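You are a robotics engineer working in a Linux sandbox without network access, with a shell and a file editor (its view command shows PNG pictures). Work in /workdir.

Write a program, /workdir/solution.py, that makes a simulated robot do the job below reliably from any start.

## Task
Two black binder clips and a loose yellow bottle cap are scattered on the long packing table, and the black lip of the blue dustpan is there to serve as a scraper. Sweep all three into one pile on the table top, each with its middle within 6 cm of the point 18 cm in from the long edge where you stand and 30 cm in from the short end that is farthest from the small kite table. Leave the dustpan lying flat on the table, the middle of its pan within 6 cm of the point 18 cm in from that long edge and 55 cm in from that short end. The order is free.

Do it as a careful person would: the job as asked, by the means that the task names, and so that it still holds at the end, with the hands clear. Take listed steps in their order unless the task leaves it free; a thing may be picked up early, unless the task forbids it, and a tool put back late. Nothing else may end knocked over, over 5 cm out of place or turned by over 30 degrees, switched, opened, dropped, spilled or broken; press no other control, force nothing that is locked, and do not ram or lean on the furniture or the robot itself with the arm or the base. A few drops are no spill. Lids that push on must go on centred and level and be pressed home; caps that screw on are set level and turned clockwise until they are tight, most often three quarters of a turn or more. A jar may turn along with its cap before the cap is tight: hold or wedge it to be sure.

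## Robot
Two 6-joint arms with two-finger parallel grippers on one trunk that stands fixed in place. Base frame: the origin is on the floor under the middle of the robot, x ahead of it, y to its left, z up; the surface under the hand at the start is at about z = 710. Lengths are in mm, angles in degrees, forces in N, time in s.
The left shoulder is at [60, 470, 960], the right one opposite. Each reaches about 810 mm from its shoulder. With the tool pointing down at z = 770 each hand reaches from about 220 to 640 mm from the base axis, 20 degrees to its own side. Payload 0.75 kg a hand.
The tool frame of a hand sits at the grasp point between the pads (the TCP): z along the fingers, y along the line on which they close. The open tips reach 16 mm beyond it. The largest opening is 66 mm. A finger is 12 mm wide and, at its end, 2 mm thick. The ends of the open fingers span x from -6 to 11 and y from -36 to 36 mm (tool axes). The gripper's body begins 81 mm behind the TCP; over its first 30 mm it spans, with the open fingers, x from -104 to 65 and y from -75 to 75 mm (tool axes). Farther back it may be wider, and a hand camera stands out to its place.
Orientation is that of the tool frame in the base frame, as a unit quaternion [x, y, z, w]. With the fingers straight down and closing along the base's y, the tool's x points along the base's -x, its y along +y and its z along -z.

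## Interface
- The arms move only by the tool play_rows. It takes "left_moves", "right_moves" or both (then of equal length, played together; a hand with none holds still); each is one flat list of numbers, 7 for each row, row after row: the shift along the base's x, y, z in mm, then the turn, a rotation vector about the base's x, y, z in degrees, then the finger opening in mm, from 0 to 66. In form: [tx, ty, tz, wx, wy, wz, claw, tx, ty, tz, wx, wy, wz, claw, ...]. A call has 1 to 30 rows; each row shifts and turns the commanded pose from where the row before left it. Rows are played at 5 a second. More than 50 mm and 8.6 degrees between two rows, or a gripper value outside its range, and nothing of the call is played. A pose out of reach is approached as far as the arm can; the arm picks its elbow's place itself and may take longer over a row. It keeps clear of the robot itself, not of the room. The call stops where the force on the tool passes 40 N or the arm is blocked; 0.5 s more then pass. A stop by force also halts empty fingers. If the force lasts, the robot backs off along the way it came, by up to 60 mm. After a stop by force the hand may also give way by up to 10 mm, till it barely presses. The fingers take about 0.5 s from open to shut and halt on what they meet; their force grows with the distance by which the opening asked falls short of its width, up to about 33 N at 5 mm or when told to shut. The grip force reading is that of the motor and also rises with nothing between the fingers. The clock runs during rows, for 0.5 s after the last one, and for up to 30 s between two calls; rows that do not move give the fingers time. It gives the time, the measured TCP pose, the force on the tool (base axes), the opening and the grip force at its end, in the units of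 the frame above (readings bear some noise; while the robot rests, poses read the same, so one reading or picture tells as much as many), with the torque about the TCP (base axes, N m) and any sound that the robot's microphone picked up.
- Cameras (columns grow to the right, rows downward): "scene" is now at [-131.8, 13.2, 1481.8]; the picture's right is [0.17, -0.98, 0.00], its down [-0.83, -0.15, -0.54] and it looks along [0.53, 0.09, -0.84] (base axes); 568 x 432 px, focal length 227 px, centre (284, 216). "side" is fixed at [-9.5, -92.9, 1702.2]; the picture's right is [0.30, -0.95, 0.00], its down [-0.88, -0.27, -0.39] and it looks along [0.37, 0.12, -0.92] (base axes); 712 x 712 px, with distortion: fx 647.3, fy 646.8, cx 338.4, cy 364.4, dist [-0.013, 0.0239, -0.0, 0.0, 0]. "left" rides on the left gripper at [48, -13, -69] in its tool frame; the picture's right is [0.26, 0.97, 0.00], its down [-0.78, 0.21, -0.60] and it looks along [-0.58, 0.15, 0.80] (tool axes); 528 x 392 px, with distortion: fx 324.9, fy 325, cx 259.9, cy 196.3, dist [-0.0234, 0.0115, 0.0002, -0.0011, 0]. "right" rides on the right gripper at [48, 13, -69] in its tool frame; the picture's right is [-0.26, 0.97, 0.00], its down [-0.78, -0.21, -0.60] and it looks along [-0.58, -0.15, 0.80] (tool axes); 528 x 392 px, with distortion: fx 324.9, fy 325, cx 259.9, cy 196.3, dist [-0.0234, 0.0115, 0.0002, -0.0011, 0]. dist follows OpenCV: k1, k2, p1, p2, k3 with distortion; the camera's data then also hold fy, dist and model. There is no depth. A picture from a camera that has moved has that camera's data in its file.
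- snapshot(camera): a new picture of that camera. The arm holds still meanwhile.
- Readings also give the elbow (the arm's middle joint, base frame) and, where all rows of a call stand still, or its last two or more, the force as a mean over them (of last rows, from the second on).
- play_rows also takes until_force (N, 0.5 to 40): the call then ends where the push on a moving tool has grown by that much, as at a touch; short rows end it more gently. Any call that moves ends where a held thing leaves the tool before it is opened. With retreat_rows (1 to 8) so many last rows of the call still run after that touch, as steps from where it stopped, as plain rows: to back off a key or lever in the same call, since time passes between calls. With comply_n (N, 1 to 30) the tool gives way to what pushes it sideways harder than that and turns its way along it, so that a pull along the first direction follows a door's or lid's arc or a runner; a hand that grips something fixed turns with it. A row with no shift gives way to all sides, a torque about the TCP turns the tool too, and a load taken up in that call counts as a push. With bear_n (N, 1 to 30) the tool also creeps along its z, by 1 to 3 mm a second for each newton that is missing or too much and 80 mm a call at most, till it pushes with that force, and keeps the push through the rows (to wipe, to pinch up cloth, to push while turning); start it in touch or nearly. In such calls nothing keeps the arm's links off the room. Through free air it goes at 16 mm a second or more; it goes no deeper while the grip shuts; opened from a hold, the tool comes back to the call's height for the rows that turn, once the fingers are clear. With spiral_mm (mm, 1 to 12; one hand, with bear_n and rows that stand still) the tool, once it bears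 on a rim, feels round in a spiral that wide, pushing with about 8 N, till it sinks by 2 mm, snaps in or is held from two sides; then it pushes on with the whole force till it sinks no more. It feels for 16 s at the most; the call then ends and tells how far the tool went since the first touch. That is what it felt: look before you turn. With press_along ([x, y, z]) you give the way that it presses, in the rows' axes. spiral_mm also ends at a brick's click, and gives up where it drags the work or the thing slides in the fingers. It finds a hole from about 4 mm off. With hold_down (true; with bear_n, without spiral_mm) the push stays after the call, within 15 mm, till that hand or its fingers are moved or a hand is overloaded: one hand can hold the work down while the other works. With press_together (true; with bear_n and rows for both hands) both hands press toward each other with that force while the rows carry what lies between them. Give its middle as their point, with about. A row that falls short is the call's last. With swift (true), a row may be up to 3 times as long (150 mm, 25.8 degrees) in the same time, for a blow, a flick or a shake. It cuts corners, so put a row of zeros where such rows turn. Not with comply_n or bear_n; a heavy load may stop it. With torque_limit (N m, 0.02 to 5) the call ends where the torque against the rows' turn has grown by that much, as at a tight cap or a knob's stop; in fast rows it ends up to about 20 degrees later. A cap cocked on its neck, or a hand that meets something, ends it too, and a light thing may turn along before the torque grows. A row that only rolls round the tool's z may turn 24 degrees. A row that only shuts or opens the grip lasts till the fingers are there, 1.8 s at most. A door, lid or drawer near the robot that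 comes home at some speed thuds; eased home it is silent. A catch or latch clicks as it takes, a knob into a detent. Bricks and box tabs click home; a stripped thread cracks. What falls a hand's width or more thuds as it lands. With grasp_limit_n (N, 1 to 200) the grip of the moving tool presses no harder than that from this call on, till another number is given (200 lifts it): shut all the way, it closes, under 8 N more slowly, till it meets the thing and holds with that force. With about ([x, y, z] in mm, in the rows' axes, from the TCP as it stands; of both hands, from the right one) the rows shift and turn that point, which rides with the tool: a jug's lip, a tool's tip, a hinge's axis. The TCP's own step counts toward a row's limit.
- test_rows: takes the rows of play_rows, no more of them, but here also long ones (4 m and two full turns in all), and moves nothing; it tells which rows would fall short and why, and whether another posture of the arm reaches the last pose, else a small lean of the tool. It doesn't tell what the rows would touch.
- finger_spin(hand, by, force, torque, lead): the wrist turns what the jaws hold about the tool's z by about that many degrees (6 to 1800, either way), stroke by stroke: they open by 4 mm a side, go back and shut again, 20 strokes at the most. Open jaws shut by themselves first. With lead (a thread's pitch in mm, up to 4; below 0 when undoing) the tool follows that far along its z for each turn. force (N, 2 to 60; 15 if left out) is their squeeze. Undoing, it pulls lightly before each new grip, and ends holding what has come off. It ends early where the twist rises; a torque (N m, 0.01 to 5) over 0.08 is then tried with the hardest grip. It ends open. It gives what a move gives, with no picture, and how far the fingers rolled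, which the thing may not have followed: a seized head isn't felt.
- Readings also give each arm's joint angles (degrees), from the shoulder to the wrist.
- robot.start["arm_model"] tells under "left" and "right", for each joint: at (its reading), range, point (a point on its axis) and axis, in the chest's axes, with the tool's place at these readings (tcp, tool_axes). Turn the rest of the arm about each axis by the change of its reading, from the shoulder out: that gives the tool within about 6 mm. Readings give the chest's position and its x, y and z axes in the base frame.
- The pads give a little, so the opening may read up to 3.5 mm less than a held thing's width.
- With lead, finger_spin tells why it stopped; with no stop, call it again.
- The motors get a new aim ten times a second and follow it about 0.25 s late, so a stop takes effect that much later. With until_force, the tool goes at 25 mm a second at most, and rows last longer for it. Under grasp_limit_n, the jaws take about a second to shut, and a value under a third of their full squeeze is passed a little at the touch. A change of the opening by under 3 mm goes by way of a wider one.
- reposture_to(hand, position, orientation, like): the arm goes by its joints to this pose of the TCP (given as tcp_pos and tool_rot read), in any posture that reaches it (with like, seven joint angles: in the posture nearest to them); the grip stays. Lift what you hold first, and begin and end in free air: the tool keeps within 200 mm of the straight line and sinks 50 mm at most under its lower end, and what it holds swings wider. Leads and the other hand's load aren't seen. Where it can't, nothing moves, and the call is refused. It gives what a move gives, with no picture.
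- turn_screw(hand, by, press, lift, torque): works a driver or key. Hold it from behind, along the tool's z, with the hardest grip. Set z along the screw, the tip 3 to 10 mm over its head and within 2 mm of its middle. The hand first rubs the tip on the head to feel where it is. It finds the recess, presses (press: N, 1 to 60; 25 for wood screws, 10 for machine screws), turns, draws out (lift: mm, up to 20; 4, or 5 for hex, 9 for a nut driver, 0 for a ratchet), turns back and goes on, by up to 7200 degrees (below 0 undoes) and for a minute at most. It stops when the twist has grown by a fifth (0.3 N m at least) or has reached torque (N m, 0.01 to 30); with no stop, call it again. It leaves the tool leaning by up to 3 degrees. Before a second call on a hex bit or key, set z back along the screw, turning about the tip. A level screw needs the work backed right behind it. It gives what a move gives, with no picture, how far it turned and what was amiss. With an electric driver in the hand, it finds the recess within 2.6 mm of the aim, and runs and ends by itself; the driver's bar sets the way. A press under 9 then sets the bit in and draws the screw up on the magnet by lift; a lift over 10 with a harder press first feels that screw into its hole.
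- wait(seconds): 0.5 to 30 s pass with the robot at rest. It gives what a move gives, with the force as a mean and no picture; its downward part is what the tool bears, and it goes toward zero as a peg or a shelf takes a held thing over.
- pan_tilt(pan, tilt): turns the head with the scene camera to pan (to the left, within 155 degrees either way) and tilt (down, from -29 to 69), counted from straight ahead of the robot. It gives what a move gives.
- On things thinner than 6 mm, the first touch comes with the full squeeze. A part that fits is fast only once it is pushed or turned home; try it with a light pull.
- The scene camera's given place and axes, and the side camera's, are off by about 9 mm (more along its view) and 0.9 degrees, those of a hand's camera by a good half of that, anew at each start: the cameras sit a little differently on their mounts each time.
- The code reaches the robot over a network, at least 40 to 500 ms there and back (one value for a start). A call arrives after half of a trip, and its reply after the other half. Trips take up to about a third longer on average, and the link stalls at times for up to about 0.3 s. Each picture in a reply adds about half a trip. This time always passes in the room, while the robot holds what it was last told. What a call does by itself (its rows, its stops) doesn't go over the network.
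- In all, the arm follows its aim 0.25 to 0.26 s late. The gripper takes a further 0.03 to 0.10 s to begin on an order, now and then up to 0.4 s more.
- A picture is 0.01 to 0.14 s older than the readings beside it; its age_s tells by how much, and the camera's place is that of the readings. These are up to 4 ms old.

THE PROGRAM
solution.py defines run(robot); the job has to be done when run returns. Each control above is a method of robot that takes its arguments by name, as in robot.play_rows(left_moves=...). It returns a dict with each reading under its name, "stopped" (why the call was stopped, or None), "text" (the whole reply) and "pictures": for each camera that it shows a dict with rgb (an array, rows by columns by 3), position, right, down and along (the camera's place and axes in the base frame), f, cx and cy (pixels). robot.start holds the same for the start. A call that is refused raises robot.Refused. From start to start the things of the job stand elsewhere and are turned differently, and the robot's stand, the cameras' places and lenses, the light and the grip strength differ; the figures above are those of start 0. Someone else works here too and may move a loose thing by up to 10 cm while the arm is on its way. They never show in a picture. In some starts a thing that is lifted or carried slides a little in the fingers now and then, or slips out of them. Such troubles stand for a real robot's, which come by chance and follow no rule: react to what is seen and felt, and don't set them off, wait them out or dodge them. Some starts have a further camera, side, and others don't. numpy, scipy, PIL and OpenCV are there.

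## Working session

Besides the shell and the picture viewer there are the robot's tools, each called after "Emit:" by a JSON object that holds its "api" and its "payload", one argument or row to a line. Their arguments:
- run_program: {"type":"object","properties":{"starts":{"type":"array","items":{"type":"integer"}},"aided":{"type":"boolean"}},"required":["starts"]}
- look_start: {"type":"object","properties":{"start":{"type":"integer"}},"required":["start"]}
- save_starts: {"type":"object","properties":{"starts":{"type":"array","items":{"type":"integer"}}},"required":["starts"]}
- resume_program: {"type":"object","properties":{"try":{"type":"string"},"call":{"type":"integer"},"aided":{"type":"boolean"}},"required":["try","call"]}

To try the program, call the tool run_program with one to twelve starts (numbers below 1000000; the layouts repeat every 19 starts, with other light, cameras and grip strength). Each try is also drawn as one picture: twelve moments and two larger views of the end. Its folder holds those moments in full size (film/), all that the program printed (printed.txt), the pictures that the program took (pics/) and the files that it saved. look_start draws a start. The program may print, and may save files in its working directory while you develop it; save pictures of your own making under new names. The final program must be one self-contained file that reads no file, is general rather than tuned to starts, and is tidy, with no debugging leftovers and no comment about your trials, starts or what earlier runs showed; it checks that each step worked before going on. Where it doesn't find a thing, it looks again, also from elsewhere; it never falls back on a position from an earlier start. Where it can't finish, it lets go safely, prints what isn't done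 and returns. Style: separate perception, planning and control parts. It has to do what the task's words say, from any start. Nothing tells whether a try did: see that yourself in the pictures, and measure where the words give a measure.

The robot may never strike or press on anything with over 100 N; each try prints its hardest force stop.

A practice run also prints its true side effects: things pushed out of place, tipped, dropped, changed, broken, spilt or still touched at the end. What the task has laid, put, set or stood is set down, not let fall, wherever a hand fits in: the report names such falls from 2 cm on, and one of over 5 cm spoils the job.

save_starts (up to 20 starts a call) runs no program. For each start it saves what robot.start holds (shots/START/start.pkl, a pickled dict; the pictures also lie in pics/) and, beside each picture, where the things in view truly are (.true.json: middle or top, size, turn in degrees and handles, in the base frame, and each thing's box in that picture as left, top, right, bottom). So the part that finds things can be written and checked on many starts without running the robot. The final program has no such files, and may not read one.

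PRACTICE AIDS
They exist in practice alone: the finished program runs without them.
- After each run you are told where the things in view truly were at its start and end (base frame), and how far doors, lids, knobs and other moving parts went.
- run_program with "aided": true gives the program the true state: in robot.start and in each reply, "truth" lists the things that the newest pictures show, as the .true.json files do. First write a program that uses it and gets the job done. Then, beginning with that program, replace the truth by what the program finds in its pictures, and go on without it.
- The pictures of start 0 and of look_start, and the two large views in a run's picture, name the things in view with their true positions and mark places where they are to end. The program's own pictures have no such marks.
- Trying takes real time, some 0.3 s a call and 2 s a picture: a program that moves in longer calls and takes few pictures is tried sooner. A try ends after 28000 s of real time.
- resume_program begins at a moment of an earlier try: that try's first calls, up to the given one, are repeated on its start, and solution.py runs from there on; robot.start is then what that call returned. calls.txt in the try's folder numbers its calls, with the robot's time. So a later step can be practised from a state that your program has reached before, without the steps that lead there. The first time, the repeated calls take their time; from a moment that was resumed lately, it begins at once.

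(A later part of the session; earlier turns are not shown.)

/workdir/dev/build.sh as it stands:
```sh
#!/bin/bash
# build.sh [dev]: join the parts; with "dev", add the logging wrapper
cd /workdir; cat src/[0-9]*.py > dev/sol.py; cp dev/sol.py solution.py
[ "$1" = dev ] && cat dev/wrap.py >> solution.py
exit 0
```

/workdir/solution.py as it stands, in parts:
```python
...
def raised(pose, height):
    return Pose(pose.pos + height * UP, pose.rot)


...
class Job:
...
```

```bash
cd /workdir && dev/build.sh dev && cat >> solution.py <<'E'
_th = Job.take_hold; _done = set()
def _shallow(self, arm, grasp):
    if (id(self), arm.hand) not in _done: _done.add((id(self), arm.hand)); grasp = raised(grasp, 20)
    _th(self, arm, grasp)
Job.take_hold = _shallow
E
```

```text
(no output)
```

Emit:
{"api": "run_program", "payload": {
  "starts": [475004,380000,950017,380002],
  "aided": true
}}

```text
start 475004: the program ran to its end; ended at 161 s after 96 calls; force stops 0; side effects: none; picture: runs/043_start475004/film.png
truly, at the start (base frame, mm): binder clip middle [417.0, 196.0, 718.0], turned 90.0 degrees; packing table front top [300.0, -360.0, 710.0], turned -90.0 degrees; binder clip middle [478.0, -105.0, 718.0], turned 163.0 degrees; lid middle [270.0, -20.0, 717.0], turned -90.0 degrees; dustpan middle [322.0, -336.0, 742.0], turned -179.0 degrees
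truly, at the end (base frame, mm): binder clip middle [361.0, 113.0, 718.0], turned 54.0 degrees; packing table front top [300.0, -360.0, 710.0], turned -90.0 degrees; binder clip middle [359.0, 61.0, 718.0], turned 143.0 degrees; lid middle [333.0, 71.0, 717.0], turned -91.0 degrees; dustpan middle [357.0, -111.0, 742.0], turned -75.0 degrees
Trying again: the handle slid toward the fingertips
The clips and the cap are in the pile, and the dustpan lies at its place.

start 380000: the program ran to its end; ended at 191 s after 113 calls; force stops 1, the hardest at 40 N; side effects: dustpan was dropped, not set down; picture: runs/043_start380000/film.png
truly, at the start (base frame, mm): binder clip middle [359.0, 332.0, 718.0], turned 10.0 degrees; packing table front top [350.0, -310.0, 710.0], turned -90.0 degrees; binder clip middle [484.0, 26.0, 718.0], turned 141.0 degrees; lid middle [320.0, 30.0, 717.0], turned -90.0 degrees; dustpan middle [370.0, -261.0, 742.0], turned 4.0 degrees
truly, at the end (base frame, mm): binder clip middle [403.0, 150.0, 718.0], turned -55.0 degrees; packing table front top [350.0, -310.0, 710.0], turned -90.0 degrees; binder clip middle [421.0, 119.0, 718.0], turned 164.0 degrees; lid middle [389.0, 106.0, 717.0], turned -100.0 degrees; dustpan middle [379.0, -69.0, 742.0], turned -61.0 degrees
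Trying again: the dustpan left the fingers
Trying again: the left arm stopped: stopped in row 3 (left hand): the force on the tool passed its limit at 40 N (the readings are from after the stop); the commanded pose is now the measured one
The clips and the cap are in the pile, and the dustpan lies at its place.

start 950017: the program ran to its end; ended at 214 s after 118 calls; force stops 0; side effects: none; picture: runs/043_start950017/film.png
truly, at the start (base frame, mm): binder clip middle [335.0, 320.0, 718.0], turned 134.0 degrees; packing table front top [250.0, -310.0, 710.0], turned -90.0 degrees; binder clip middle [403.0, 6.0, 718.0], turned -74.0 degrees; lid middle [220.0, 30.0, 717.0], turned -90.0 degrees; dustpan middle [310.0, -318.0, 742.0], turned 90.0 degrees
truly, at the end (base frame, mm): binder clip middle [314.0, 154.0, 718.0], turned -179.0 degrees; packing table front top [250.0, -310.0, 710.0], turned -90.0 degrees; binder clip middle [348.0, 143.0, 718.0], turned -88.0 degrees; lid middle [294.0, 120.0, 717.0], turned -83.0 degrees; dustpan middle [316.0, -58.0, 742.0], turned -89.0 degrees
Trying again: the handle slid toward the fingertips
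The clips and the cap are in the pile, and the dustpan lies at its place.

start 380002: the program ran to its end; ended at 156 s after 99 calls; force stops 0; side effects: none; picture: runs/043_start380002/film.png
truly, at the start (base frame, mm): binder clip middle [337.0, 146.0, 718.0], turned 130.0 degrees; packing table front top [350.0, -410.0, 710.0], turned -90.0 degrees; binder clip middle [545.0, -66.0, 718.0], turned -130.0 degrees; lid middle [320.0, -70.0, 717.0], turned -90.0 degrees; dustpan middle [316.0, -332.0, 742.0], turned 86.0 degrees
truly, at the end (base frame, mm): binder clip middle [359.0, 46.0, 718.0], turned 104.0 degrees; packing table front top [350.0, -410.0, 710.0], turned -90.0 degrees; binder clip middle [419.0, 35.0, 718.0], turned -124.0 degrees; lid middle [377.0, 18.0, 717.0], turned -85.0 degrees; dustpan middle [389.0, -159.0, 742.0], turned -60.0 degrees
Trying again: the handle slid toward the fingertips
The clips and the cap are in the pile, and the dustpan lies at its place.
```

```bash
cd /workdir && cat runs/043_start380000/dbg.txt | cut -c1-175 | awk '$1<=24 || ($1>=44 && $1<=66) || $1>=96'; for s in 475004 950017 380002; do echo == $s; grep -B10 "fingertips" runs/043_start$s/dbg.txt | cut -c1-150; done
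```

```text
  5   9.2 TABLE pile (398.1,138.9) yaw 0.11
  6   9.2 SEEN cap(322,30):133/46 clip(361,314):178/33 clip(491,38):137/46
  6   9.2 PICK right lean 8 slide 35 pan lip (539,-247) yaw 4.0 true (541,-249) 3.9
  9  16.0   over (-1.2,1.8,-2.0) (-2.4,-1.2,7.3)
 14  22.3     r 3 tcp(306,-266,771) op22 F7 lip(542,-249) z(0,0) y3 p0 rel(0,-8,0) g(-237,-1,61) l(320,30) b(359,332) b(484,26)
 15  24.0     r 5 tcp(347,-263,778) op22 F13 lip(581,-246) z(1,2) y3 p1 rel(0,-9,0) g(-237,-1,61)
 16  27.9     r 16 tcp(398,-261,943) op21 F11 lip(616,-252) z(114,116) y2 p14 rel(0,-22,1) g(-241,0,61)
 17  27.9   hold (-2.7,0.3,-17.3) (-0.5,-0.0,-0.9) hinge 22.3
 18  27.9   hold (3.0,-1.7,-3.4) (0.0,0.0,0.3) hinge 21.9
 18  27.9 SEEN cap(321,30):133/46 clip(360,314):178/33 clip(491,38):137/46
 18  27.9 LAY right lip (399,-261) yaw -90 lean -8 slide (0)
 19  34.2     r 16 tcp(401,-82,992) op21 F23 lip(403,-256) z(105,105) y-90 p30 rel(0,-24,0) g(-240,-2,63)
 20  34.2   hold (-0.4,7.0,1.0) (0.0,-2.2,-0.5) hinge 24.9
 21  38.0     r 13 tcp(400,-61,850) op22 F20 lip(400,-264) z(0,0) y-89 p19 rel(0,-12,0) g(-238,0,64)
 22  40.1     r 7 tcp(400,-35,779) op22 F20 lip(403,-268) z(0,1) y-89 p1 rel(0,7,-1) g(-234,0,64)
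 23  41.0     r 1 tcp(401,-33,773) op22 F22 lip(404,-266) z(0,0) y-89 p0 rel(0,8,-1) g(-234,0,63)
 24  42.8     r 3 tcp(401,-33,770) op66 F17 lip(404,-266) z(0,0) y-89 p0 rel(0,8,-1) g(-234,-1,61)
 44  77.0   over (-2.7,0.4,-2.5) (-1.2,-0.2,3.6)
 49  83.6     l 3 tcp(400,-5,754) op21 F24 lip(394,-241) z(0,0) y-90 p0 rel(0,-24,0) g(-237,2,44)
 50  84.9     l 3 tcp(399,-6,771) op21 F11 lip(389,-240) z(0,0) y-91 p4 rel(0,-28,1) g(-237,2,43)
 51  88.1     l 12 tcp(401,-24,904) op21 F12 lip(391,-231) z(61,61) y-92 p21 rel(0,-46,1) g(-242,2,46)
 52  88.1   hold (-5.6,-6.5,-0.1) (-0.0,-1.2,-0.8) hinge 47.0
 53  88.1   hold (-0.6,-0.1,1.0) (-0.0,-0.0,0.1) hinge 47.0
 54  90.8     l 6 tcp(445,4,935) op22 F35 lip(527,-167) z(68,74) y-62 p28 rel(2,-45,0) g(-240,3,46)
 55  90.8   hold (-4.0,2.6,2.7) (0.2,-0.4,0.7) hinge 46.8
 55  90.8 SEEN cap(321,29):133/46 clip(491,38):137/42 clip(360,314):178/33
 55  90.8 SWEEP left drag (352,382)->(378,169) yaw 97 pitch 47 skew 0 bank 0 score 168 exp (321,29) (491,38) (381,150)
 56  97.7     l 27 tcp(380,261,966) op22 F19 lip(360,395) z(59,53) y95 p44 rel(-1,-45,1) g(-237,-1,50)
 57  97.7   hold (0.9,-2.2,-0.4) (0.4,-3.6,-0.9) hinge 45.8
 58  99.7     l 3 tcp(377,264,940) op22 F6 lip(343,389) z(35,15) y97 p45 rel(-4,-45,-2) g(-238,-1,51)
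 59 101.2     l 4 tcp(378,268,910) op22 F18 lip(351,408) z(12,0) y96 p41 rel(-3,-38,-1) g(-236,-1,50)
 60 103.7     l 9 tcp(392,156,908) op22 F19 lip(359,306) z(17,1) y96 p37 rel(-4,-31,-1) g(-237,-2,56) l(320,30) b(361,306) b(484,26)
 61 106.3     l 9 tcp(407,47,907) op22 F12 lip(373,197) z(16,0) y96 p37 rel(-4,-30,-1) g(-237,-3,56) l(320,30) b(374,204) b(484,26)
 62 107.4     l 2 tcp(399,68,906) op22 F29 lip(365,222) z(20,4) y97 p36 rel(-3,-29,-2) g(-236,-3,56) l(320,30) b(375,203) b(484,26)
 63 109.5     l 7 tcp(406,69,967) op22 F19 lip(373,241) z(96,82) y96 p30 rel(-4,-29,-1) g(-237,-3,55)
 64 109.5   hold (1.4,0.3,-8.6) (-0.3,2.2,-0.7) hinge 30.3
 65 111.6     l 4 tcp(485,129,981) op22 F28 lip(458,260) z(74,62) y97 p43 rel(-2,-30,-2) g(-237,-2,56)
 66 111.6   hold (2.2,-0.2,-2.2) (0.1,-0.6,0.7) hinge 30.9
 66 111.6 SEEN cap(321,30):133/46 clip(373,186):52/33 clip(491,38):137/46
 66 111.6 SWEEP left drag (292,-11)->(367,95) yaw -125 pitch 39 skew 0 bank 0 score 155 exp (388,124) (373,186) (491,38)
 96 165.7     l 2 tcp(332,275,927) op22 F21 lip(383,172) z(0,1) y-61 p49 rel(0,-12,0) g(-239,3,55) l(389,106) b(403,150) b(421,119)
 97 167.6     l 6 tcp(337,278,982) op22 F13 lip(387,173) z(55,59) y-61 p48 rel(0,-12,0) g(-238,3,56)
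 98 167.6   hold (-1.2,-1.2,1.1) (0.7,-1.3,0.5) hinge 12.7
 99 169.5     l 4 tcp(334,363,984) op22 F20 lip(390,240) z(67,76) y-61 p43 rel(1,-11,1) g(-237,2,55)
100 169.5   hold (-1.3,1.6,1.7) (-0.0,0.1,-0.3) hinge 11.5
100 169.5 SEEN cap(391,107):32/46 clip(388,139):9/34 clip(422,132):24/40
100 169.5 LAY left lip (458,-189) yaw -60 lean 8 slide (0)
101 173.8     l 14 tcp(360,2,958) op22 F36 lip(443,-162) z(88,76) y-63 p29 rel(-3,-31,3) g(-241,7,54)
102 173.8   hold (1.0,-9.3,-6.0) (-1.2,2.1,1.1) hinge 32.0
103 175.6     l 12 tcp(362,0,938) op22 F35 lip(444,-164) z(58,70) y-59 p29 rel(1,-31,1) g(-241,4,54) STOP stopped in row 3 (left hand): the force on the tool passed its limit 
103 175.6 PRINT Trying again: the left arm stopped: stopped in row 3 (left hand): the force on the tool passed its limit at 40 N (the readings are from after the stop); the co
104 175.6   hold (2.3,1.2,-2.3) (-0.4,0.6,-0.3) hinge 32.2
104 175.6 SEEN cap(391,107):32/46 clip(389,138):9/34 clip(423,132):25/40
104 175.6 LAY left lip (458,-213) yaw -60 lean 16 slide (0)
105 177.8     l 3 tcp(363,-26,935) op22 F34 lip(463,-221) z(109,116) y-60 p14 rel(2,-31,1) g(-241,5,53)
106 177.8   hold (1.9,-3.5,2.0) (0.1,-0.1,0.1) hinge 32.3
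107 181.2     l 11 tcp(356,-17,809) op22 F8 lip(462,-217) z(0,0) y-60 p10 rel(0,-28,1) g(-241,5,54)
108 182.9     l 5 tcp(350,-7,766) op22 F7 lip(461,-218) z(0,0) y-61 p0 rel(0,-17,1) g(-239,5,55)
109 183.8     l 1 tcp(350,-7,764) op22 F14 lip(463,-218) z(0,0) y-60 p0 rel(0,-17,1) g(-239,4,54)
110 185.9     l 3 tcp(350,-6,764) op66 F2 lip(462,-219) z(0,0) y-60 p0 rel(0,-16,1) g(-241,5,54)
113 190.3 SEEN cap(391,107):32/46 clip(389,139):9/34 clip(423,132):25/40
113 190.3 PRINT The clips and the cap are in the pile, and the dustpan lies at its place.
113 190.3 END l(389,106) b(403,150) b(421,119) pan middle (4,-1)
== 475004
 37  72.7 PICK left lean 24 slide 0 pan lip (364,-280) yaw -89.3 true (370,-282) -88.1
 40  78.4   over (-1.2,-0.4,-1.2) (-2.4,-0.8,2.0)
 45  83.9     l 3 tcp(363,-48,773) op21 F8 lip(368,-282) z(0,0) y-89 p0 rel(0,-24,0) g(-234,-1,63)
 46  85.3     l 4 tcp(363,-51,778) op21 F7 lip(369,-285) z(0,0) y-88 p1 rel(0,-25,-1) g(-235,-1,63)
 47  88.1     l 11 tcp(361,-65,891) op22 F12 lip(360,-241) z(3,7) y-88 p31 rel(0,-54,0) g(-242,2,60)
 48  88.1   hold (-10.3,2.3,-8.5) (0.0,-0.3,0.3) hinge 56.1
 49  90.7     l 9 tcp(371,-76,841) op22 F34 lip(374,-286) z(0,0) y-88 p17 rel(0,-42,0) g(-240,1,62)
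 50  92.7     l 7 tcp(370,-49,774) op22 F8 lip(377,-283) z(0,0) y-88 p0 rel(0,-24,-1) g(-234,-1,63)
 51  93.7     l 2 tcp(374,-54,773) op22 F25 lip(381,-288) z(0,0) y-88 p0 rel(1,-25,-1) g(-235,-1,63)
 52  95.1     l 3 tcp(374,-48,756) op65 F16 lip(381,-288) z(0,0) y-88 p0 rel(0,-24,-1) g(-241,-2,46)
 53  96.3 PRINT Trying again: the handle slid toward the fingertips
== 950017
 35  67.1 PICK left lean 24 slide 35 pan lip (312,-292) yaw -90.5 true (311,-294) -90.6
 38  74.6   over (-3.0,-4.1,0.4) (0.3,-0.9,2.3)
 43  81.0     l 3 tcp(319,-57,772) op22 F8 lip(311,-295) z(0,0) y-91 p0 rel(0,-24,1) g(-238,0,62)
 44  82.7     l 5 tcp(349,-59,777) op22 F9 lip(341,-297) z(0,0) y-91 p0 rel(0,-25,1) g(-239,0,63)
 45  85.6     l 11 tcp(353,-72,894) op22 F11 lip(342,-254) z(9,13) y-92 p29 rel(1,-53,2) g(-244,1,60)
 46  85.6   hold (-10.3,7.8,-7.4) (-0.0,0.3,-1.6) hinge 54.7
 47  88.3     l 8 tcp(358,-87,834) op22 F30 lip(356,-302) z(0,0) y-90 p15 rel(0,-40,0) g(-241,1,62)
 48  90.3     l 7 tcp(363,-67,772) op22 F15 lip(361,-305) z(0,0) y-90 p0 rel(0,-25,0) g(-239,1,62)
 49  91.9     l 4 tcp(340,-62,772) op22 F16 lip(345,-301) z(1,1) y-89 p0 rel(1,-25,0) g(-239,0,62)
 50  93.6     l 3 tcp(333,-62,771) op66 F3 lip(346,-300) z(0,0) y-88 p0 rel(0,-25,-1) g(-239,-7,61)
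 51  94.9 PRINT Trying again: the handle slid toward the fingertips
== 380002
 49  85.1 PICK left lean 24 slide 0 pan lip (526,-235) yaw -45.8 true (529,-236) -45.5
 52  89.8   over (6.3,14.7,-4.3) (1.9,2.5,2.5)
 57  95.1     l 3 tcp(357,-83,776) op22 F18 lip(529,-236) z(0,0) y-45 p0 rel(0,-24,0) g(-230,-15,66)
 58  96.7     l 4 tcp(360,-86,782) op22 F8 lip(529,-240) z(0,0) y-46 p1 rel(0,-26,0) g(-230,-15,65)
 59  99.4     l 11 tcp(370,-97,898) op22 F11 lip(499,-212) z(11,11) y-46 p30 rel(0,-54,0) g(-238,-14,66)
 60  99.4   hold (-12.5,4.1,-9.8) (0.0,-0.0,-0.1) hinge 54.5
 61 101.8     l 8 tcp(388,-103,842) op22 F35 lip(541,-240) z(0,0) y-45 p16 rel(0,-41,0) g(-234,-14,67)
 62 103.9     l 7 tcp(372,-89,776) op22 F17 lip(545,-242) z(0,0) y-45 p0 rel(0,-25,-1) g(-230,-15,66)
 63 104.8     l 2 tcp(372,-90,776) op22 F19 lip(546,-242) z(0,0) y-45 p0 rel(0,-25,-1) g(-231,-15,66)
 64 106.2     l 3 tcp(366,-82,755) op66 F13 lip(546,-242) z(0,0) y-45 p0 rel(0,-23,-1) g(-240,-14,45)
 65 107.6 PRINT Trying again: the handle slid toward the fingertips
```

```bash
cd /workdir && dev/build.sh && cp -r src dev/src_v10 && awk 'length>100' solution.py; wc -l solution.py src/*; cat dev/build.sh; ls runs | tail -30
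```

```text
  1863 solution.py
   159 src/00_head.py
   546 src/10_perception.py
   626 src/20_planning.py
   169 src/30_control.py
   363 src/40_job.py
  3726 total
#!/bin/bash
# build.sh [dev]: join the parts; with "dev", add the logging wrapper
cd /workdir; cat src/[0-9]*.py > dev/sol.py; cp dev/sol.py solution.py
[ "$1" = dev ] && cat dev/wrap.py >> solution.py
exit 0
034_start475016
034_start475035
034_start475054
034_start760016
034_start855007
034_start950004
034_start950007
035_start760016
036_start760016
037_start855007
038_start760016
039_start855007
040_start760016
041_start855007
042_start380008
042_start380010
042_start380014
042_start380015
042_start475033
042_start475042
042_start7600
042_start760016
042_start7610
042_start950001
042_start950017
042_start9504
043_start380000
043_start380002
043_start475004
043_start950017
```

```bash
cd /workdir && cat src/00_head.py src/10_perception.py
```

```text
"""Sweep two binder clips and a bottle cap into a pile with a dustpan's lip.

The dustpan is pinched at the root of its handle. That pinch acts as a hinge:
in the air the pan hangs lip down with its handle resting against the hand, and
on the table the lip bears only the pan's own weight. The lip either pushes a
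thing ahead of the pan or draws it back toward the hand; one end of it may be
raised to spare other things. Each stroke is planned from a new look at the
table. Where one arm cannot reach, it lays the pan down for the other.

Parts: geometry, perception, planning, control, and the job that joins them.
Lengths are in mm and angles in degrees, in the base frame unless noted.
"""
import copy
import itertools
from dataclasses import dataclass, replace

import cv2
import numpy as np
from scipy import ndimage
from scipy.optimize import least_squares
from scipy.spatial.transform import Rotation

# =============================================================================
# Geometry
# =============================================================================

# The task: places are (in from the long edge, in from the short end).
TABLE_Z = 710.0
PILE_PLACE = (180.0, 300.0)
PAN_PLACE = (180.0, 550.0)
LITTER = ("cap", "clip", "clip")
LITTER_Z = TABLE_Z + 8.0

# The robot.
HANDS = ("left", "right")
SIDE = {"left": 1.0, "right": -1.0}
OTHER = {"left": "right", "right": "left"}
SHOULDER = {hand: np.array([60.0, 470.0 * SIDE[hand], 960.0]) for hand in HANDS}
UPPER_ARM, FOREARM, WRIST_TO_TCP = 306.0, 300.0, 200.0
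PLATE_FRONT, PLATE_BACK, PLATE_HALF_WIDTH = 179.0, -237.0, 600.0
PLATE_TOP, PLATE_BOTTOM = 830.0, 770.0
TOOL_DOWN = np.diag([-1.0, 1.0, -1.0])
HAND_CAMERA = np.array([55.0, 0.0, -82.0])      # black, and of a clip's size
OPEN = 66.0
OPEN_FINGER = np.array([[-2.3, 33, 16.7], [7.9, 33, 16.7], [-8.3, 33, -15],
                        [14.8, 33, -15], [-8.3, 46, -15], [14.8, 46, -15]])

# The dustpan, in its own frame: the origin is the middle of the lip's edge and
# x runs from the handle to the lip.
PAN_HALF_WIDTH, PAN_DEPTH, PAN_HEIGHT, PAN_LENGTH = 121.5, 215.5, 48.0, 341.0
PAN_MIDDLE = np.array([-118.0, 0.0, 0.0])
GRIP = np.array([-234.0, 0.0, 41.0])

UP = np.array([0.0, 0.0, 1.0])


def wrap(angle):
    return (angle + 180.0) % 360.0 - 180.0


def length(vectors):
    return np.linalg.norm(vectors, axis=-1)


def bearing(vectors):
    return np.degrees(np.arctan2(vectors[..., 1], vectors[..., 0]))


def heading(angle):
    """Unit vectors in the table's plane."""
    angle = np.radians(angle)
    return np.stack([np.cos(angle), np.sin(angle)], axis=-1)


def at_height(xy, z):
    xy = np.asarray(xy, float)
    z = np.broadcast_to(z, xy.shape[:-1])
    return np.concatenate([xy, z[..., None]], axis=-1)


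def turn(axis, angle):
    """Rotation matrices about "x", "y" or "z"."""
    k = "xyz".index(axis)
    i, j = (k + 1) % 3, (k + 2) % 3
    angle = np.radians(angle)
    matrix = np.zeros(np.shape(angle) + (3, 3))
    matrix[..., k, k] = 1.0
    matrix[..., i, i] = matrix[..., j, j] = np.cos(angle)
    matrix[..., j, i] = np.sin(angle)
    matrix[..., i, j] = -np.sin(angle)
    return matrix


def from_rotvec(vector):
    return Rotation.from_rotvec(np.array(vector, float), degrees=True).as_matrix()


def to_rotvec(matrix):
    return Rotation.from_matrix(matrix).as_rotvec(degrees=True)


class Batch:
    """A record whose fields may be arrays over many alternatives; indexing picks from them."""

    def __getitem__(self, index):
        return type(self)(*(value[index] for value in vars(self).values()))


@dataclass
class Pose(Batch):
    pos: np.ndarray
    rot: np.ndarray

    def point(self, local):
        return self.pos + self.rot @ np.asarray(local, float)

    def points(self, local):
        return self.pos[..., None, :] + local @ np.swapaxes(self.rot, -1, -2)

    def nudged(self, shift, rotvec, pivot):
        """This pose turned about a point and then shifted."""
        rot = from_rotvec(rotvec)
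        return Pose(pivot + shift + rot @ (self.pos - pivot), rot @ self.rot)

    @property
    def yaw(self):
        """Where the lip points, both for the pan and for a tool that holds it."""
        return wrap(bearing(self.rot[..., 1]) - 90.0)


def raised(pose, height):
    return Pose(pose.pos + height * UP, pose.rot)


def pan_pose(lip, yaw, pitch=0.0, lift=0.0, bank=0.0):
    """The pan with the lower end of its lip `lift` above the table."""
    height = TABLE_Z + lift + PAN_HALF_WIDTH * np.abs(np.sin(np.radians(bank)))
    return Pose(at_height(lip, height), turn("z", yaw) @ turn("x", bank) @ turn("y", pitch))


@dataclass
class Table:
    """The table's near corner on the robot's left, away from the kite table."""
    corner: np.ndarray
    yaw: float

    def place(self, from_edge, from_end):
        return self.corner + from_edge * heading(self.yaw) + from_end * heading(self.yaw - 90)

    def from_edge(self, xy):
        return (xy - self.corner) @ heading(self.yaw)

    def from_end(self, xy):
        return (xy - self.corner) @ heading(self.yaw - 90)

    def inset(self, xy):
        return np.minimum(self.from_edge(xy), self.from_end(xy))


# =============================================================================
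# Perception
# =============================================================================

WOOD_HUE = np.float32([1.326, 1.0, 0.619])      # the table's red, green and blue over its green
EDGE_BEVEL = 5.0
WIRE_SHIFT = 15.0           # a clip's middle lies this far from its body's, toward its wires
FARTHEST_LITTER = 720.0     # no lip gets behind a thing that lies farther ahead
MAP_CELL = 2.0
MAP_ORIGIN = np.array([60.0, -760.0])
MAP_XY = MAP_ORIGIN + MAP_CELL * np.moveaxis(np.indices((400, 720)), 0, -1)


def white_balanced(rgb):
    """A picture without the colour cast that the table's wood shows in it.

    Overexposed wood gets its red back, or it would look as yellow as the cap.
    """
    hue = (rgb + 1) / (rgb[..., 1:2] + 1) / WOOD_HUE
    burnt = rgb[..., 0] >= 245
    wood = np.all(np.abs(np.log(hue)) < 0.22, axis=-1) & (rgb[..., 0] > 90) & ~burnt
    cast = np.median(hue[wood], axis=0) if wood.mean() > 0.02 else np.ones(3, np.float32)
    rgb = rgb / cast
    burnt &= np.abs(np.log(hue[..., 2] / cast[2])) < 0.12
    rgb[burnt, 0] = np.maximum(rgb[burnt, 0], WOOD_HUE[0] * rgb[burnt, 1])
    return rgb


class View:
    """An undistorted picture with its camera's pose and its colour features."""

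    def __init__(self, picture, tools=()):
        axes = np.array([picture[key] for key in ("right", "down", "along")], float)
        self.camera = Pose(np.array(picture["position"], float), axes.T)
        self.focal = np.array([picture["f"], picture.get("fy", picture["f"])], float)
        self.centre = np.array([picture["cx"], picture["cy"]], float) - 0.5
        rgb = np.asarray(picture["rgb"], np.float32)
        lens = np.diag([*self.focal, 1.0])
        lens[:2, 2] = self.centre
        dist = np.array(picture.get("dist", np.zeros(5)), float)
        maps = cv2.initUndistortRectifyMap(lens, dist, None, lens, rgb.shape[1::-1], cv2.CV_32FC1)
        rgb = cv2.remap(rgb, *maps, cv2.INTER_LINEAR, borderMode=cv2.BORDER_REPLICATE)
        red, green, blue = cv2.split(white_balanced(cv2.GaussianBlur(rgb, (0, 0), 0.6)))

        warmth = (red - blue) / (red + blue + 20)
        tint = (green - red) / (green + red + 20)
        wood = (warmth > 0.22) & (np.abs(tint + 0.13) < 0.08) & (red > 90)

        def of_wood(feature, usual):
            return float(np.median(feature[wood])) if wood.any() else usual

        # These three are 1 on the bare table; greenness is 0 there.
        self.light = red / of_wood(red, 185.0)
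        self.chroma = (red - blue) / of_wood(red - blue, 95.0)
        self.warmth = warmth / of_wood(warmth, 0.32)
        self.greenness = tint - of_wood(tint, -0.13)
        self.blue = (warmth < -0.09) & (blue - red > 18)
        self.bluish = (warmth < 0.02) & (blue - green > 0.075 * (blue + green + 20))
        self.black = ~self.blue & (self.chroma < 0.5) & (self.light < 0.62)
        self.decoys = [tool.point(HAND_CAMERA) for tool in tools]
        self.fingers = np.zeros_like(self.black)

    def seen_from(self, camera):
        view = copy.copy(self)
        view.camera = camera
        return view

    def nudged(self, error):
        return self.seen_from(self.camera.nudged(error[:3], error[3:6], self.camera.pos))

    def project(self, points):
        local = (points - self.camera.pos) @ self.camera.rot
        return local[..., :2] / np.maximum(local[..., 2:], 1.0) * self.focal + self.centre

    def ground(self, pixels, z=TABLE_Z):
        """Where the rays through pixels meet a level plane."""
        rays = at_height((pixels - self.centre) / self.focal, 1.0) @ self.camera.rot.T
        reach = (z - self.camera.pos[2]) / np.minimum(rays[..., 2:], -1e-3)
        return self.camera.pos[:2] + rays[..., :2] * reach

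    def sample(self, feature, points):
        """A feature's values at a grid of points; 0 outside the picture."""
        pixels = self.project(points).astype(np.float32)
        return cv2.remap(feature.astype(np.float32), pixels, None, cv2.INTER_LINEAR)

    def top_view(self, feature, z=TABLE_Z):
        return self.sample(feature, at_height(MAP_XY, z))

    def shows(self, pixels):
        size = np.array(self.light.shape[::-1])
        return np.all((pixels > 3) & (pixels < size - 4), axis=-1)


def robust_fit(residuals, spread, scales, starts=None):
    """Fit corrections of a known spread about zero, ignoring ever finer outliers."""
    spread = np.array(spread, float)

    def weighted(x, scale):
        error = residuals(x) / scale
        return np.r_[np.sign(error) * np.sqrt(np.log1p(error ** 2)), x / spread]

    x = np.zeros(len(spread))
    if starts is not None:
        x = min(np.array(starts, float), key=lambda s: np.sum(weighted(s, scales[0]) ** 2))
    for scale in scales:
        x = x + spread * least_squares(lambda step: weighted(x + spread * step, scale),
                                       np.zeros(len(x)), ftol=1e-4, max_nfev=30).x
    return x


def largest_region(mask):
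    labels, count = ndimage.label(mask)
    if not count:
        return mask
    return labels == 1 + np.argmax(np.bincount(labels.ravel())[1:])


def zero_crossings(feature, where):
    """Subpixel (column, row) places within a mask where a feature changes sign."""
    found = []
    for dx, dy in ((1, 0), (0, 1)):
        there = feature[dy:, dx:]
        window = np.s_[:there.shape[0], :there.shape[1]]
        rows, cols = np.nonzero((feature[window] * there < 0) & where[window])
        share = feature[rows, cols] / (feature[rows, cols] - there[rows, cols])
        found.append(np.c_[cols + dx * share, rows + dy * share])
    return np.vstack(found)


def thinned(points, count=200):
    return points[::max(1, len(points) // count)]


def outline_distance(pixels, shapes):
    """Signed distance to the outline of several convex shapes, given by their corners."""
    distance = np.full(len(pixels), np.inf)
    for corners in shapes:
        hull = corners[cv2.convexHull(corners.astype(np.float32), returnPoints=False)[:, 0]]
        sides = np.roll(hull, -1, axis=0) - hull
        normals = sides[:, ::-1] * [1, -1] / (length(sides)[:, None] + 1e-9)
        normals = np.vstack([normals, np.eye(2), -np.eye(2)])
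        distance = np.minimum(distance, (pixels @ normals.T - (hull @ normals.T).max(0)).max(1))
    return distance


# ----------------------------------------------------------------- cameras ---

def calibrate_head(view):
    """The scene camera's true pose, from the edges of the robot's own plate."""
    rim = [(PLATE_FRONT, y, 0) for y in np.linspace(-330, 330, 40)]
    for side in (-1, 1):
        rim += [(PLATE_BACK, side * y, 180) for y in np.linspace(90, 520, 20)]
        rim += [(x, side * PLATE_HALF_WIDTH, side * 90) for x in np.linspace(-220, 160, 30)]
    places, outward = np.array(rim)[:, :2], heading(np.array(rim)[:, 2])
    error = np.zeros(6)
    for search, scales in ((100, (30, 10, 3)), (8, (1,))):
        steps = np.arange(-search, search, 0.5)
        probes = at_height(places[:, None] + outward[:, None] * steps[:, None], PLATE_TOP)
        guess = view.nudged(error)
        rise = ndimage.gaussian_filter1d(guess.sample(view.light, probes), 4, order=1)
        pixels = guess.project(probes[np.arange(len(probes)), rise.argmax(1)])
        good = (rise.max(1) > 0.01) & view.shows(pixels)

        def residuals(x):
            offsets = view.nudged(x).ground(pixels, PLATE_TOP) - places
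            return (offsets * outward).sum(1)[good]

        error = robust_fit(residuals, [6, 6, 10, 0.7, 0.7, 0.7], scales, [error])
    return view.nudged(error).camera


def calibrate_hand(view, tool, finger_mask):
    """A hand camera's view, moved to where its open fingers show it to sit."""
    fingers = np.array([tool.points(OPEN_FINGER * [1, side, 1]) for side in (-1, 1)])
    dark = ndimage.binary_opening(finger_mask, np.ones((5, 5)))
    dark = ndimage.binary_propagation(ndimage.minimum_filter(dark, 25), mask=dark)
    pixels = zero_crossings(ndimage.gaussian_filter(dark * 1.0, 1) - 0.5, np.ones_like(dark))
    if not len(pixels):
        return view
    tips = pixels[length(pixels[:, None] - view.project(fingers[:, :2].mean(1))).argmin(0)]
    pixels = thinned(pixels[length(pixels[:, None] - tips).min(1) < 65])
    axes, from_dark = view.camera.rot, ndimage.distance_transform_edt(~dark)

    def residuals(shift):
        return outline_distance(pixels, view.project(fingers - axes @ shift))

    def protrusion(shift):
        return view.sample(from_dark, fingers - axes @ shift).max()

    shifts = itertools.product(range(-12, 13, 3), range(-12, 13, 3), range(-32, 33, 4))
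    starts = [shift for shift in shifts if protrusion(shift) < 12] + [(0, 0, 0)]
    shift = robust_fit(residuals, [3, 3, 6], (8, 3, 1), starts)
    view = view.nudged(np.r_[axes @ shift, np.zeros(3)])
    view.fingers = ndimage.binary_dilation(dark, iterations=5)
    return view


# ------------------------------------------------------------------- table ---

def table_top(view):
    """The table's surface in the top view, shaded parts included."""
    wood = (view.chroma > 0.5) | ((view.warmth > 0.5) & (view.chroma > 0.26))
    return largest_region(ndimage.binary_opening(view.top_view(wood) > 0.5, iterations=2))


def short_end_points(view):
    """Points of the top view where the lit table top ends on the left."""
    wood = view.top_view((view.chroma > 0.45) & (view.light > 0.68)) > 0.5
    wood = largest_region(ndimage.binary_opening(wood, iterations=2))
    rows = np.flatnonzero(wood.any(1))
    cols = wood.shape[1] - 1 - wood[rows, ::-1].argmax(1)
    points = MAP_XY[rows, cols] + [0, EDGE_BEVEL]
    return points[view.shows(view.project(at_height(points, TABLE_Z)))]


def long_edge_points(view):
    """Points of the top view where the table top ends toward the robot."""
< truncated lines 377-380 >
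...return points[view.shows(view.project(at_height(points, TABLE_Z)))]


def plate_horizon(view):
    """The x up to which the robot's plate hides the table from a camera."""
    x, _, z = view.camera.pos
    return max(x + (PLATE_FRONT - x) * (z - TABLE_Z) / (z - rim)
               for rim in (PLATE_TOP, PLATE_BOTTOM))


def straight_part(points, direction):
    """Most of the points that lie on one line running roughly in a direction."""
    best = points[:0]
    for angle in direction + np.arange(-12, 12.1, 0.5):
        across = points @ heading(angle + 90)
        together = np.abs(across[:, None] - across) < 3.0
        if len(points) and together.sum(1).max() > len(best):
            best = points[together[together.sum(1).argmax()]]
    return best


def find_short_end(scene):
    """A table whose short end is right and whose long edge is yet to be found, or None."""
    points = straight_part(short_end_points(scene), 0.0)
    if len(points) < 50:
        return None
    slope, offset = np.polyfit(points[:, 0], points[:, 1], 1)
    return Table(np.array([0.0, offset]), float(np.degrees(np.arctan(slope))))


def register(view, table, landmarks, edge_known):
    """Correct a hand camera's view by the table's edges and by litter placed before.

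    Returns the view and the table, or None where too little is seen to do so.
    """
    def pixels_of(points, z):
        return view.project(at_height(np.reshape(points, (-1, 2)), z))

    edge = straight_part(long_edge_points(view), 90.0)
    if len(edge) < 50:
        return None
    end = short_end_points(view)
    end = straight_part(end[np.abs(table.from_end(end)) < 70], 0.0)
    edge_pixels = thinned(pixels_of(edge, TABLE_Z), 12)
    end_pixels = thinned(pixels_of(end if len(end) > 40 else [], TABLE_Z), 6)
    pairs = [(seen.xy, mark.xy) for seen in find_litter(view) for mark in landmarks
             if seen.kind == mark.kind and length(seen.xy - mark.xy) < 90]
    seen_pixels = pixels_of([seen for seen, _ in pairs], LITTER_Z)
    marks = np.reshape([mark for _, mark in pairs], (-1, 2))

    def residuals(x):
        guess = view.nudged(x)
        # The wood is seen to end at the long edge, or sooner where the plate hides it.
        limit = guess.ground(edge_pixels)
        from_horizon = limit[:, 0] + EDGE_BEVEL - plate_horizon(guess)
        return np.r_[np.minimum(table.from_edge(limit) - x[6], from_horizon),
                     table.from_end(guess.ground(end_pixels)),
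                     np.repeat(guess.ground(seen_pixels, LITTER_Z) - marks, 4)]

    start = np.r_[np.zeros(6), 0.0 if edge_known else np.median(table.from_edge(edge))]
    spread = [6, 6, 6, 3, 3, 3, 0.1 if edge_known else 1000.0]
    x = robust_fit(residuals, spread, (25, 8, 3), [start])
    view = view.nudged(x)
    mark_shows = np.any(length(view.ground(seen_pixels, LITTER_Z) - marks) < 8)
    edge_shows = np.median(view.ground(edge_pixels)[:, 0]) > plate_horizon(view) + 12
    enough = (mark_shows or len(end_pixels)) if edge_known else (mark_shows and edge_shows)
    return (view, Table(table.place(x[6], 0.0), table.yaw)) if enough else None


# ------------------------------------------------------------------ litter ---

@dataclass
class Sighting:
    kind: str
    xy: np.ndarray                      # the middle of its body
    strength: float
    wires: frozenset = frozenset()      # the directions in which wires may reach out from it

    def middles(self):
        """The places where its middle may be."""
        return np.array([self.xy + WIRE_SHIFT * heading(side) for side in self.wires] or [self.xy])


def small_regions(mask, smallest, widest):
    """Index arrays of the top view's regions with at least an area and at most a width."""
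    labels, _ = ndimage.label(mask, np.ones((3, 3)))
    for number, box in enumerate(ndimage.find_objects(labels), start=1):
        region = labels[box] == number
        if max(region.shape) * MAP_CELL <= widest:
            rows, cols = np.nonzero(ndimage.binary_opening(region, iterations=2))
            if len(rows) * MAP_CELL ** 2 >= smallest:
                yield rows + box[0].start, cols + box[1].start


def find_litter(view, table=None):
    """The cap and the clips that stand free in a view, the surest first."""
    light, chroma, warmth, greenness, blue = (view.top_view(feature, LITTER_Z) for feature in (
        view.light, view.chroma, view.warmth, view.greenness, view.blue))
    shade = np.clip(ndimage.grey_closing(light, 35), 0.5, 1.0)
    light, chroma = light / shade, chroma / shade
    pan = ndimage.binary_dilation(ndimage.binary_opening(blue > 0.5, iterations=2), iterations=3)
    dark = ((light < 0.52) | (chroma < 0.22)) & ~pan
    wood = (chroma > 0.5) & (greenness > -0.045)

    def bareness(cells):
        """The share of bare table around a region; 0 where no litter can be."""
        xy = MAP_XY[cells].mean(0)
        if (xy[0] > FARTHEST_LITTER or (table is not None and table.inset(xy) < -10)
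                or any(length(view.ground(view.project(decoy), LITTER_Z) - xy) < 42
                       for decoy in view.decoys)):
            return 0.0
        region = np.zeros_like(wood)
        region[cells] = True
        region = ndimage.binary_dilation(region, iterations=4)
        return wood[ndimage.binary_dilation(region, iterations=4) & ~region].mean()

    caps, clips = [], []
    for cells in small_regions((greenness > 0.055) & (warmth > 0.6) & (light > 0.35), 350, 80):
        if bareness(cells) > 0.4:
            caps.append(Sighting("cap", MAP_XY[cells].mean(0), greenness[cells].sum()))
    for cells in small_regions(dark, 260, 110):
        blackness = 1 - np.percentile(light[cells], 10)
        if blackness > 0.6 and np.percentile(chroma[cells], 25) < 0.36 and bareness(cells) > 0.62:
            clips += [Sighting("clip", xy, blackness + bareness(cells), wire_sides(view, xy))
                      for xy in clip_middles(MAP_XY[cells], view)]
    caps.sort(key=lambda seen: -seen.strength)
    clips.sort(key=lambda seen: -seen.strength)
    return caps[:1] + clips[:2]


def clip_middles(points, view):
    """The middle of a black patch, or two middles if it is too large for one clip."""
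    middle = points.mean(0)
    slant = length(middle - view.camera.pos[:2]) / (view.camera.pos[2] - LITTER_Z)
    if len(points) * MAP_CELL ** 2 < 920 + 300 * slant:
        return [middle]
    along = (points - middle) @ np.linalg.svd(points - middle, full_matrices=False)[2][0]
    return [points[along < 0].mean(0), points[along >= 0].mean(0)]


def wire_sides(view, xy):
    """The sides of a clip's body that do not show plain wood; all, if no wire is made out."""
    grid = np.moveaxis(np.mgrid[-64:65:2, -64:65:2], 0, -1)
    light, warmth = (view.sample(feature, at_height(xy + grid, LITTER_Z))
                     for feature in (view.light, view.warmth))
    detail = np.abs(np.log((light + 0.05) / (ndimage.median_filter(light, 15) + 0.05)))

    def may_hold_wires(side):
        strip = (np.abs(grid @ heading(side) - 38) <= 8) & (np.abs(grid @ heading(side + 90)) <= 7)
        return detail[strip].mean() > 0.025 or warmth[strip].mean() < 0.4

    sides = range(0, 360, 15)
    return frozenset(filter(may_hold_wires, sides)) or frozenset(sides)


def find_clutter(scene, table, litter, pan, earlier=None):
    """A top view that numbers whatever else lies on the table, clear film included.

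    An earlier one, if given, fills in what the pan and the arms now hide.
    """
    warmth = ndimage.gaussian_filter(scene.top_view(scene.warmth), 2)
    greenness = ndimage.gaussian_filter(scene.top_view(scene.greenness), 2)
    clutter = (warmth < 0.87) | (np.abs(greenness) > 0.04)
    clutter &= (table.inset(MAP_XY) > 16) & (MAP_XY[..., 0] > plate_horizon(scene) + 16)
    for thing in litter:
        clutter &= length(MAP_XY - thing.xy) > 30
    pixels = scene.project(at_height(MAP_XY[clutter], TABLE_Z))
    hidden = clutter.copy()
    hidden[clutter] = outline_distance(pixels, pan_shapes(scene, pan)) <= 4
    clutter &= ~hidden
    if earlier is not None:
        hidden |= ndimage.maximum_filter(scene.top_view(scene.black | scene.blue) > 0.5, 15)
        clutter[hidden] = earlier[hidden] > 0
    return ndimage.label(ndimage.binary_opening(clutter, np.ones((10, 10))))[0]


# ----------------------------------------------------------------- dustpan ---

def pan_solids():
    """Convex parts of the dustpan: its tray, its two side walls and its handle."""
    wall = np.array([[-PAN_DEPTH, 0, PAN_HEIGHT], [-PAN_DEPTH, -1.5, 0],
                     [-1, 0, 0], [-164, 0, PAN_HEIGHT - 2]]) + [0, PAN_HALF_WIDTH, 0]
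    walls = [wall, wall * [1, -1, 1]]
    circle = heading(np.arange(0, 360, 45))
    handle = [np.c_[np.full(8, x), radius * circle + [0, z]] for x, radius, z in
              ((-PAN_DEPTH, 12.6, 39.2), (-325.5, 11.5, 50.3), (-PAN_LENGTH, 4.0, 50.3))]
    return [np.vstack([w[:3] for w in walls]), *walls, np.vstack(handle)]


PAN_SOLIDS = pan_solids()


def pan_shapes(view, pan):
    return [view.project(pan.points(solid)) for solid in PAN_SOLIDS]


def pan_background(view, blue):
    """Above 0 on wood and on the pale floor; below 0 on the pan, even where it glares."""
    pan = blue | view.bluish | (view.black & ndimage.maximum_filter(blue, 61))
    enclosed = ndimage.binary_fill_holes(ndimage.grey_closing(pan, 9))
    paleness = np.where(enclosed & ~view.black, -1, view.light - 0.62)
    return np.where(ndimage.maximum_filter(view.chroma, 7) > 0.3, view.chroma - 0.3, paleness)


def match_outline(view, blue, pan_at, spread, scales, starts=None):
    """Fit pan_at(x) to a blue region. Returns x and the share of its outline that agrees."""
    background = pan_background(view, blue)
    near_blue = ndimage.binary_dilation(blue, iterations=2) & ~view.fingers
    blue_outline = zero_crossings(background, near_blue)
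    if len(blue_outline) < 25:
        return np.zeros(len(spread)), 0.0
    inside = thinned(np.argwhere(blue)[:, ::-1], 60)

    def distance(pixels, x):
        return outline_distance(pixels, pan_shapes(view, pan_at(x)))

    def fit(outline, scales, starts):
        pixels = np.vstack([inside, thinned(outline)])
        least = np.where(np.arange(len(pixels)) < len(inside), 0.0, -np.inf)
        return robust_fit(lambda x: np.maximum(distance(pixels, x), least), spread, scales, starts)

    x = fit(blue_outline, scales, starts)
    # The black lip's edge is told from other dark things by lying on the first fit.
    on_wood = ndimage.maximum_filter(view.chroma > 0.3, 3) & ndimage.maximum_filter(blue, 61)
    edges = zero_crossings(background, near_blue | (on_wood & ~view.fingers))
    for _ in range(2):
        x = fit(edges[np.abs(distance(edges, x)) < 4 * scales[-1]], scales[-1:], [x])
    return x, float(np.mean(np.exp(-(distance(blue_outline, x) / (4 * scales[-1])) ** 2)))


def blue_on_table(scene):
    """The largest blue region over the table's near part."""
    xy = scene.ground(np.moveaxis(np.indices(scene.blue.shape)[::-1], 0, -1))
    near = np.all((xy > MAP_XY[0, 0]) & (xy < MAP_XY[-1, -1]), axis=-1)
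    return largest_region(scene.blue & near)


def blue_near(view, pan, margin):
    """The blue within so many pixels of where the pan should be."""
    blue = view.blue.copy()
    blue[blue] = outline_distance(np.argwhere(blue)[:, ::-1], pan_shapes(view, pan)) < margin
    return blue


def pan_mismatch(view, pan):
    """The pixels that speak against a pose, as a share of the pan's.

    They show wood within the pan or blue beside it; an arm in front of it is neither.
    """
    shapes = pan_shapes(view, pan)
    corners = np.vstack(shapes)
    pixels = np.argwhere(np.ones_like(view.blue))[:, ::-1]
    pixels = pixels[np.all((pixels > corners.min(0) - 15) & (pixels < corners.max(0) + 15), axis=1)]
    distance = outline_distance(pixels, shapes)
    wood, blue = (mask[pixels[:, 1], pixels[:, 0]] for mask in (view.warmth > 0.7, view.blue))
    against = (wood & (distance < -1.5)) | (blue & (distance > 1.5) & (distance < 15))
    return against.sum() / max((distance < 0).sum(), 1)


def find_pan(scene):
    """The pose of the dustpan lying on the table, or None."""
    blue = blue_on_table(scene)
    if blue.sum() < 150:
        return None
    middle = scene.ground(np.argwhere(blue).mean(0)[::-1], TABLE_Z + 20)
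    best, best_share = None, 0.6
    for yaw in range(0, 360, 30):
        def pan_at(x):
            return pan_pose(middle + x[:2] + 145 * heading(yaw + x[2]), wrap(yaw + x[2]))

        x, share = match_outline(scene, blue, pan_at, [40, 40, 20], (5, 0.7))
        share -= 3 * pan_mismatch(scene, pan_at(x))
        if share > best_share:
            best, best_share = pan_at(x), share
    if best is not None and pan_mismatch(scene, best) > 0.002:
        return propped_up(scene, blue, best)
    return best


def propped_up(scene, blue, flat):
    """The pose of a pan that has come to lie on a thing, from its best flat pose."""
    def pan_at(x):
        pan = flat.nudged(at_height(x[:2], 0.0), x[2:], flat.point(PAN_MIDDLE))
        return raised(pan, TABLE_Z - pan.points(PAN_SOLIDS[0])[:, 2].min())

    starts = [[0, 0, *(4 * heading(angle)), 0] for angle in range(0, 360, 45)]
    fits = [match_outline(scene, blue, pan_at, [15, 15, 3, 3, 3], (2, 0.7), [x]) for x in starts]
    return pan_at(max(fits, key=lambda fit: fit[1])[0])


def tool_over_pan(view, tool, pan):
    """The true pose of a hand, read as `tool`, whose camera looks down on the pan; or None."""
    def pan_at(x):
        return pan.nudged(-x[:3], -x[3:], tool.pos + x[:3])

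    blue = ndimage.binary_opening(view.blue | view.bluish, iterations=2)
    blue = ndimage.binary_propagation(blue & blue_near(view, pan, 0), mask=blue)
    spread = [4, 4, 3, 1.5, 1.5, 1.5]
    starts = [np.r_[aside * pan.rot[:, 1], 0, 0, 0] for aside in (0, -14, 14, -28, 28)]
    fits = [match_outline(view, blue, pan_at, spread, (20, 5, 1.2), [x]) for x in starts]
    x, share = max(fits, key=lambda fit: fit[1])
    believable = share > 0.78 and length(x[:3]) < 40 and length(x[3:]) < 16
    return tool.nudged(x[:3], x[3:], tool.pos) if believable else None


def held_pan_error(scene, pan):
    """How the held pan differs from where it is thought to hang, or None if it is not seen.

    Returns a shift, a turn about the grip, and a further swing about the hinge.
    """
    grip = pan.point(GRIP)

    def parts(x):
        return x[:3], pan.rot @ [x[3], 0, x[4]], x[5]

    def pan_at(x):
        shift, rotvec, swing = parts(x)
        return pan.nudged(0, pan.rot[:, 1] * swing, grip).nudged(shift, rotvec, grip)

    blue = largest_region(blue_near(scene, pan, 35))
    starts = [[0, 0, 0, roll, 0, swing] for roll in (-10, 0, 10) for swing in range(-20, 41, 5)]
    spread = [3.5, 3.5, 3, 1.2, 1.2, 6]
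    x, share = match_outline(scene, blue, pan_at, spread, (4, 0.7), starts)
    return parts(x) if share > 0.6 else None
```

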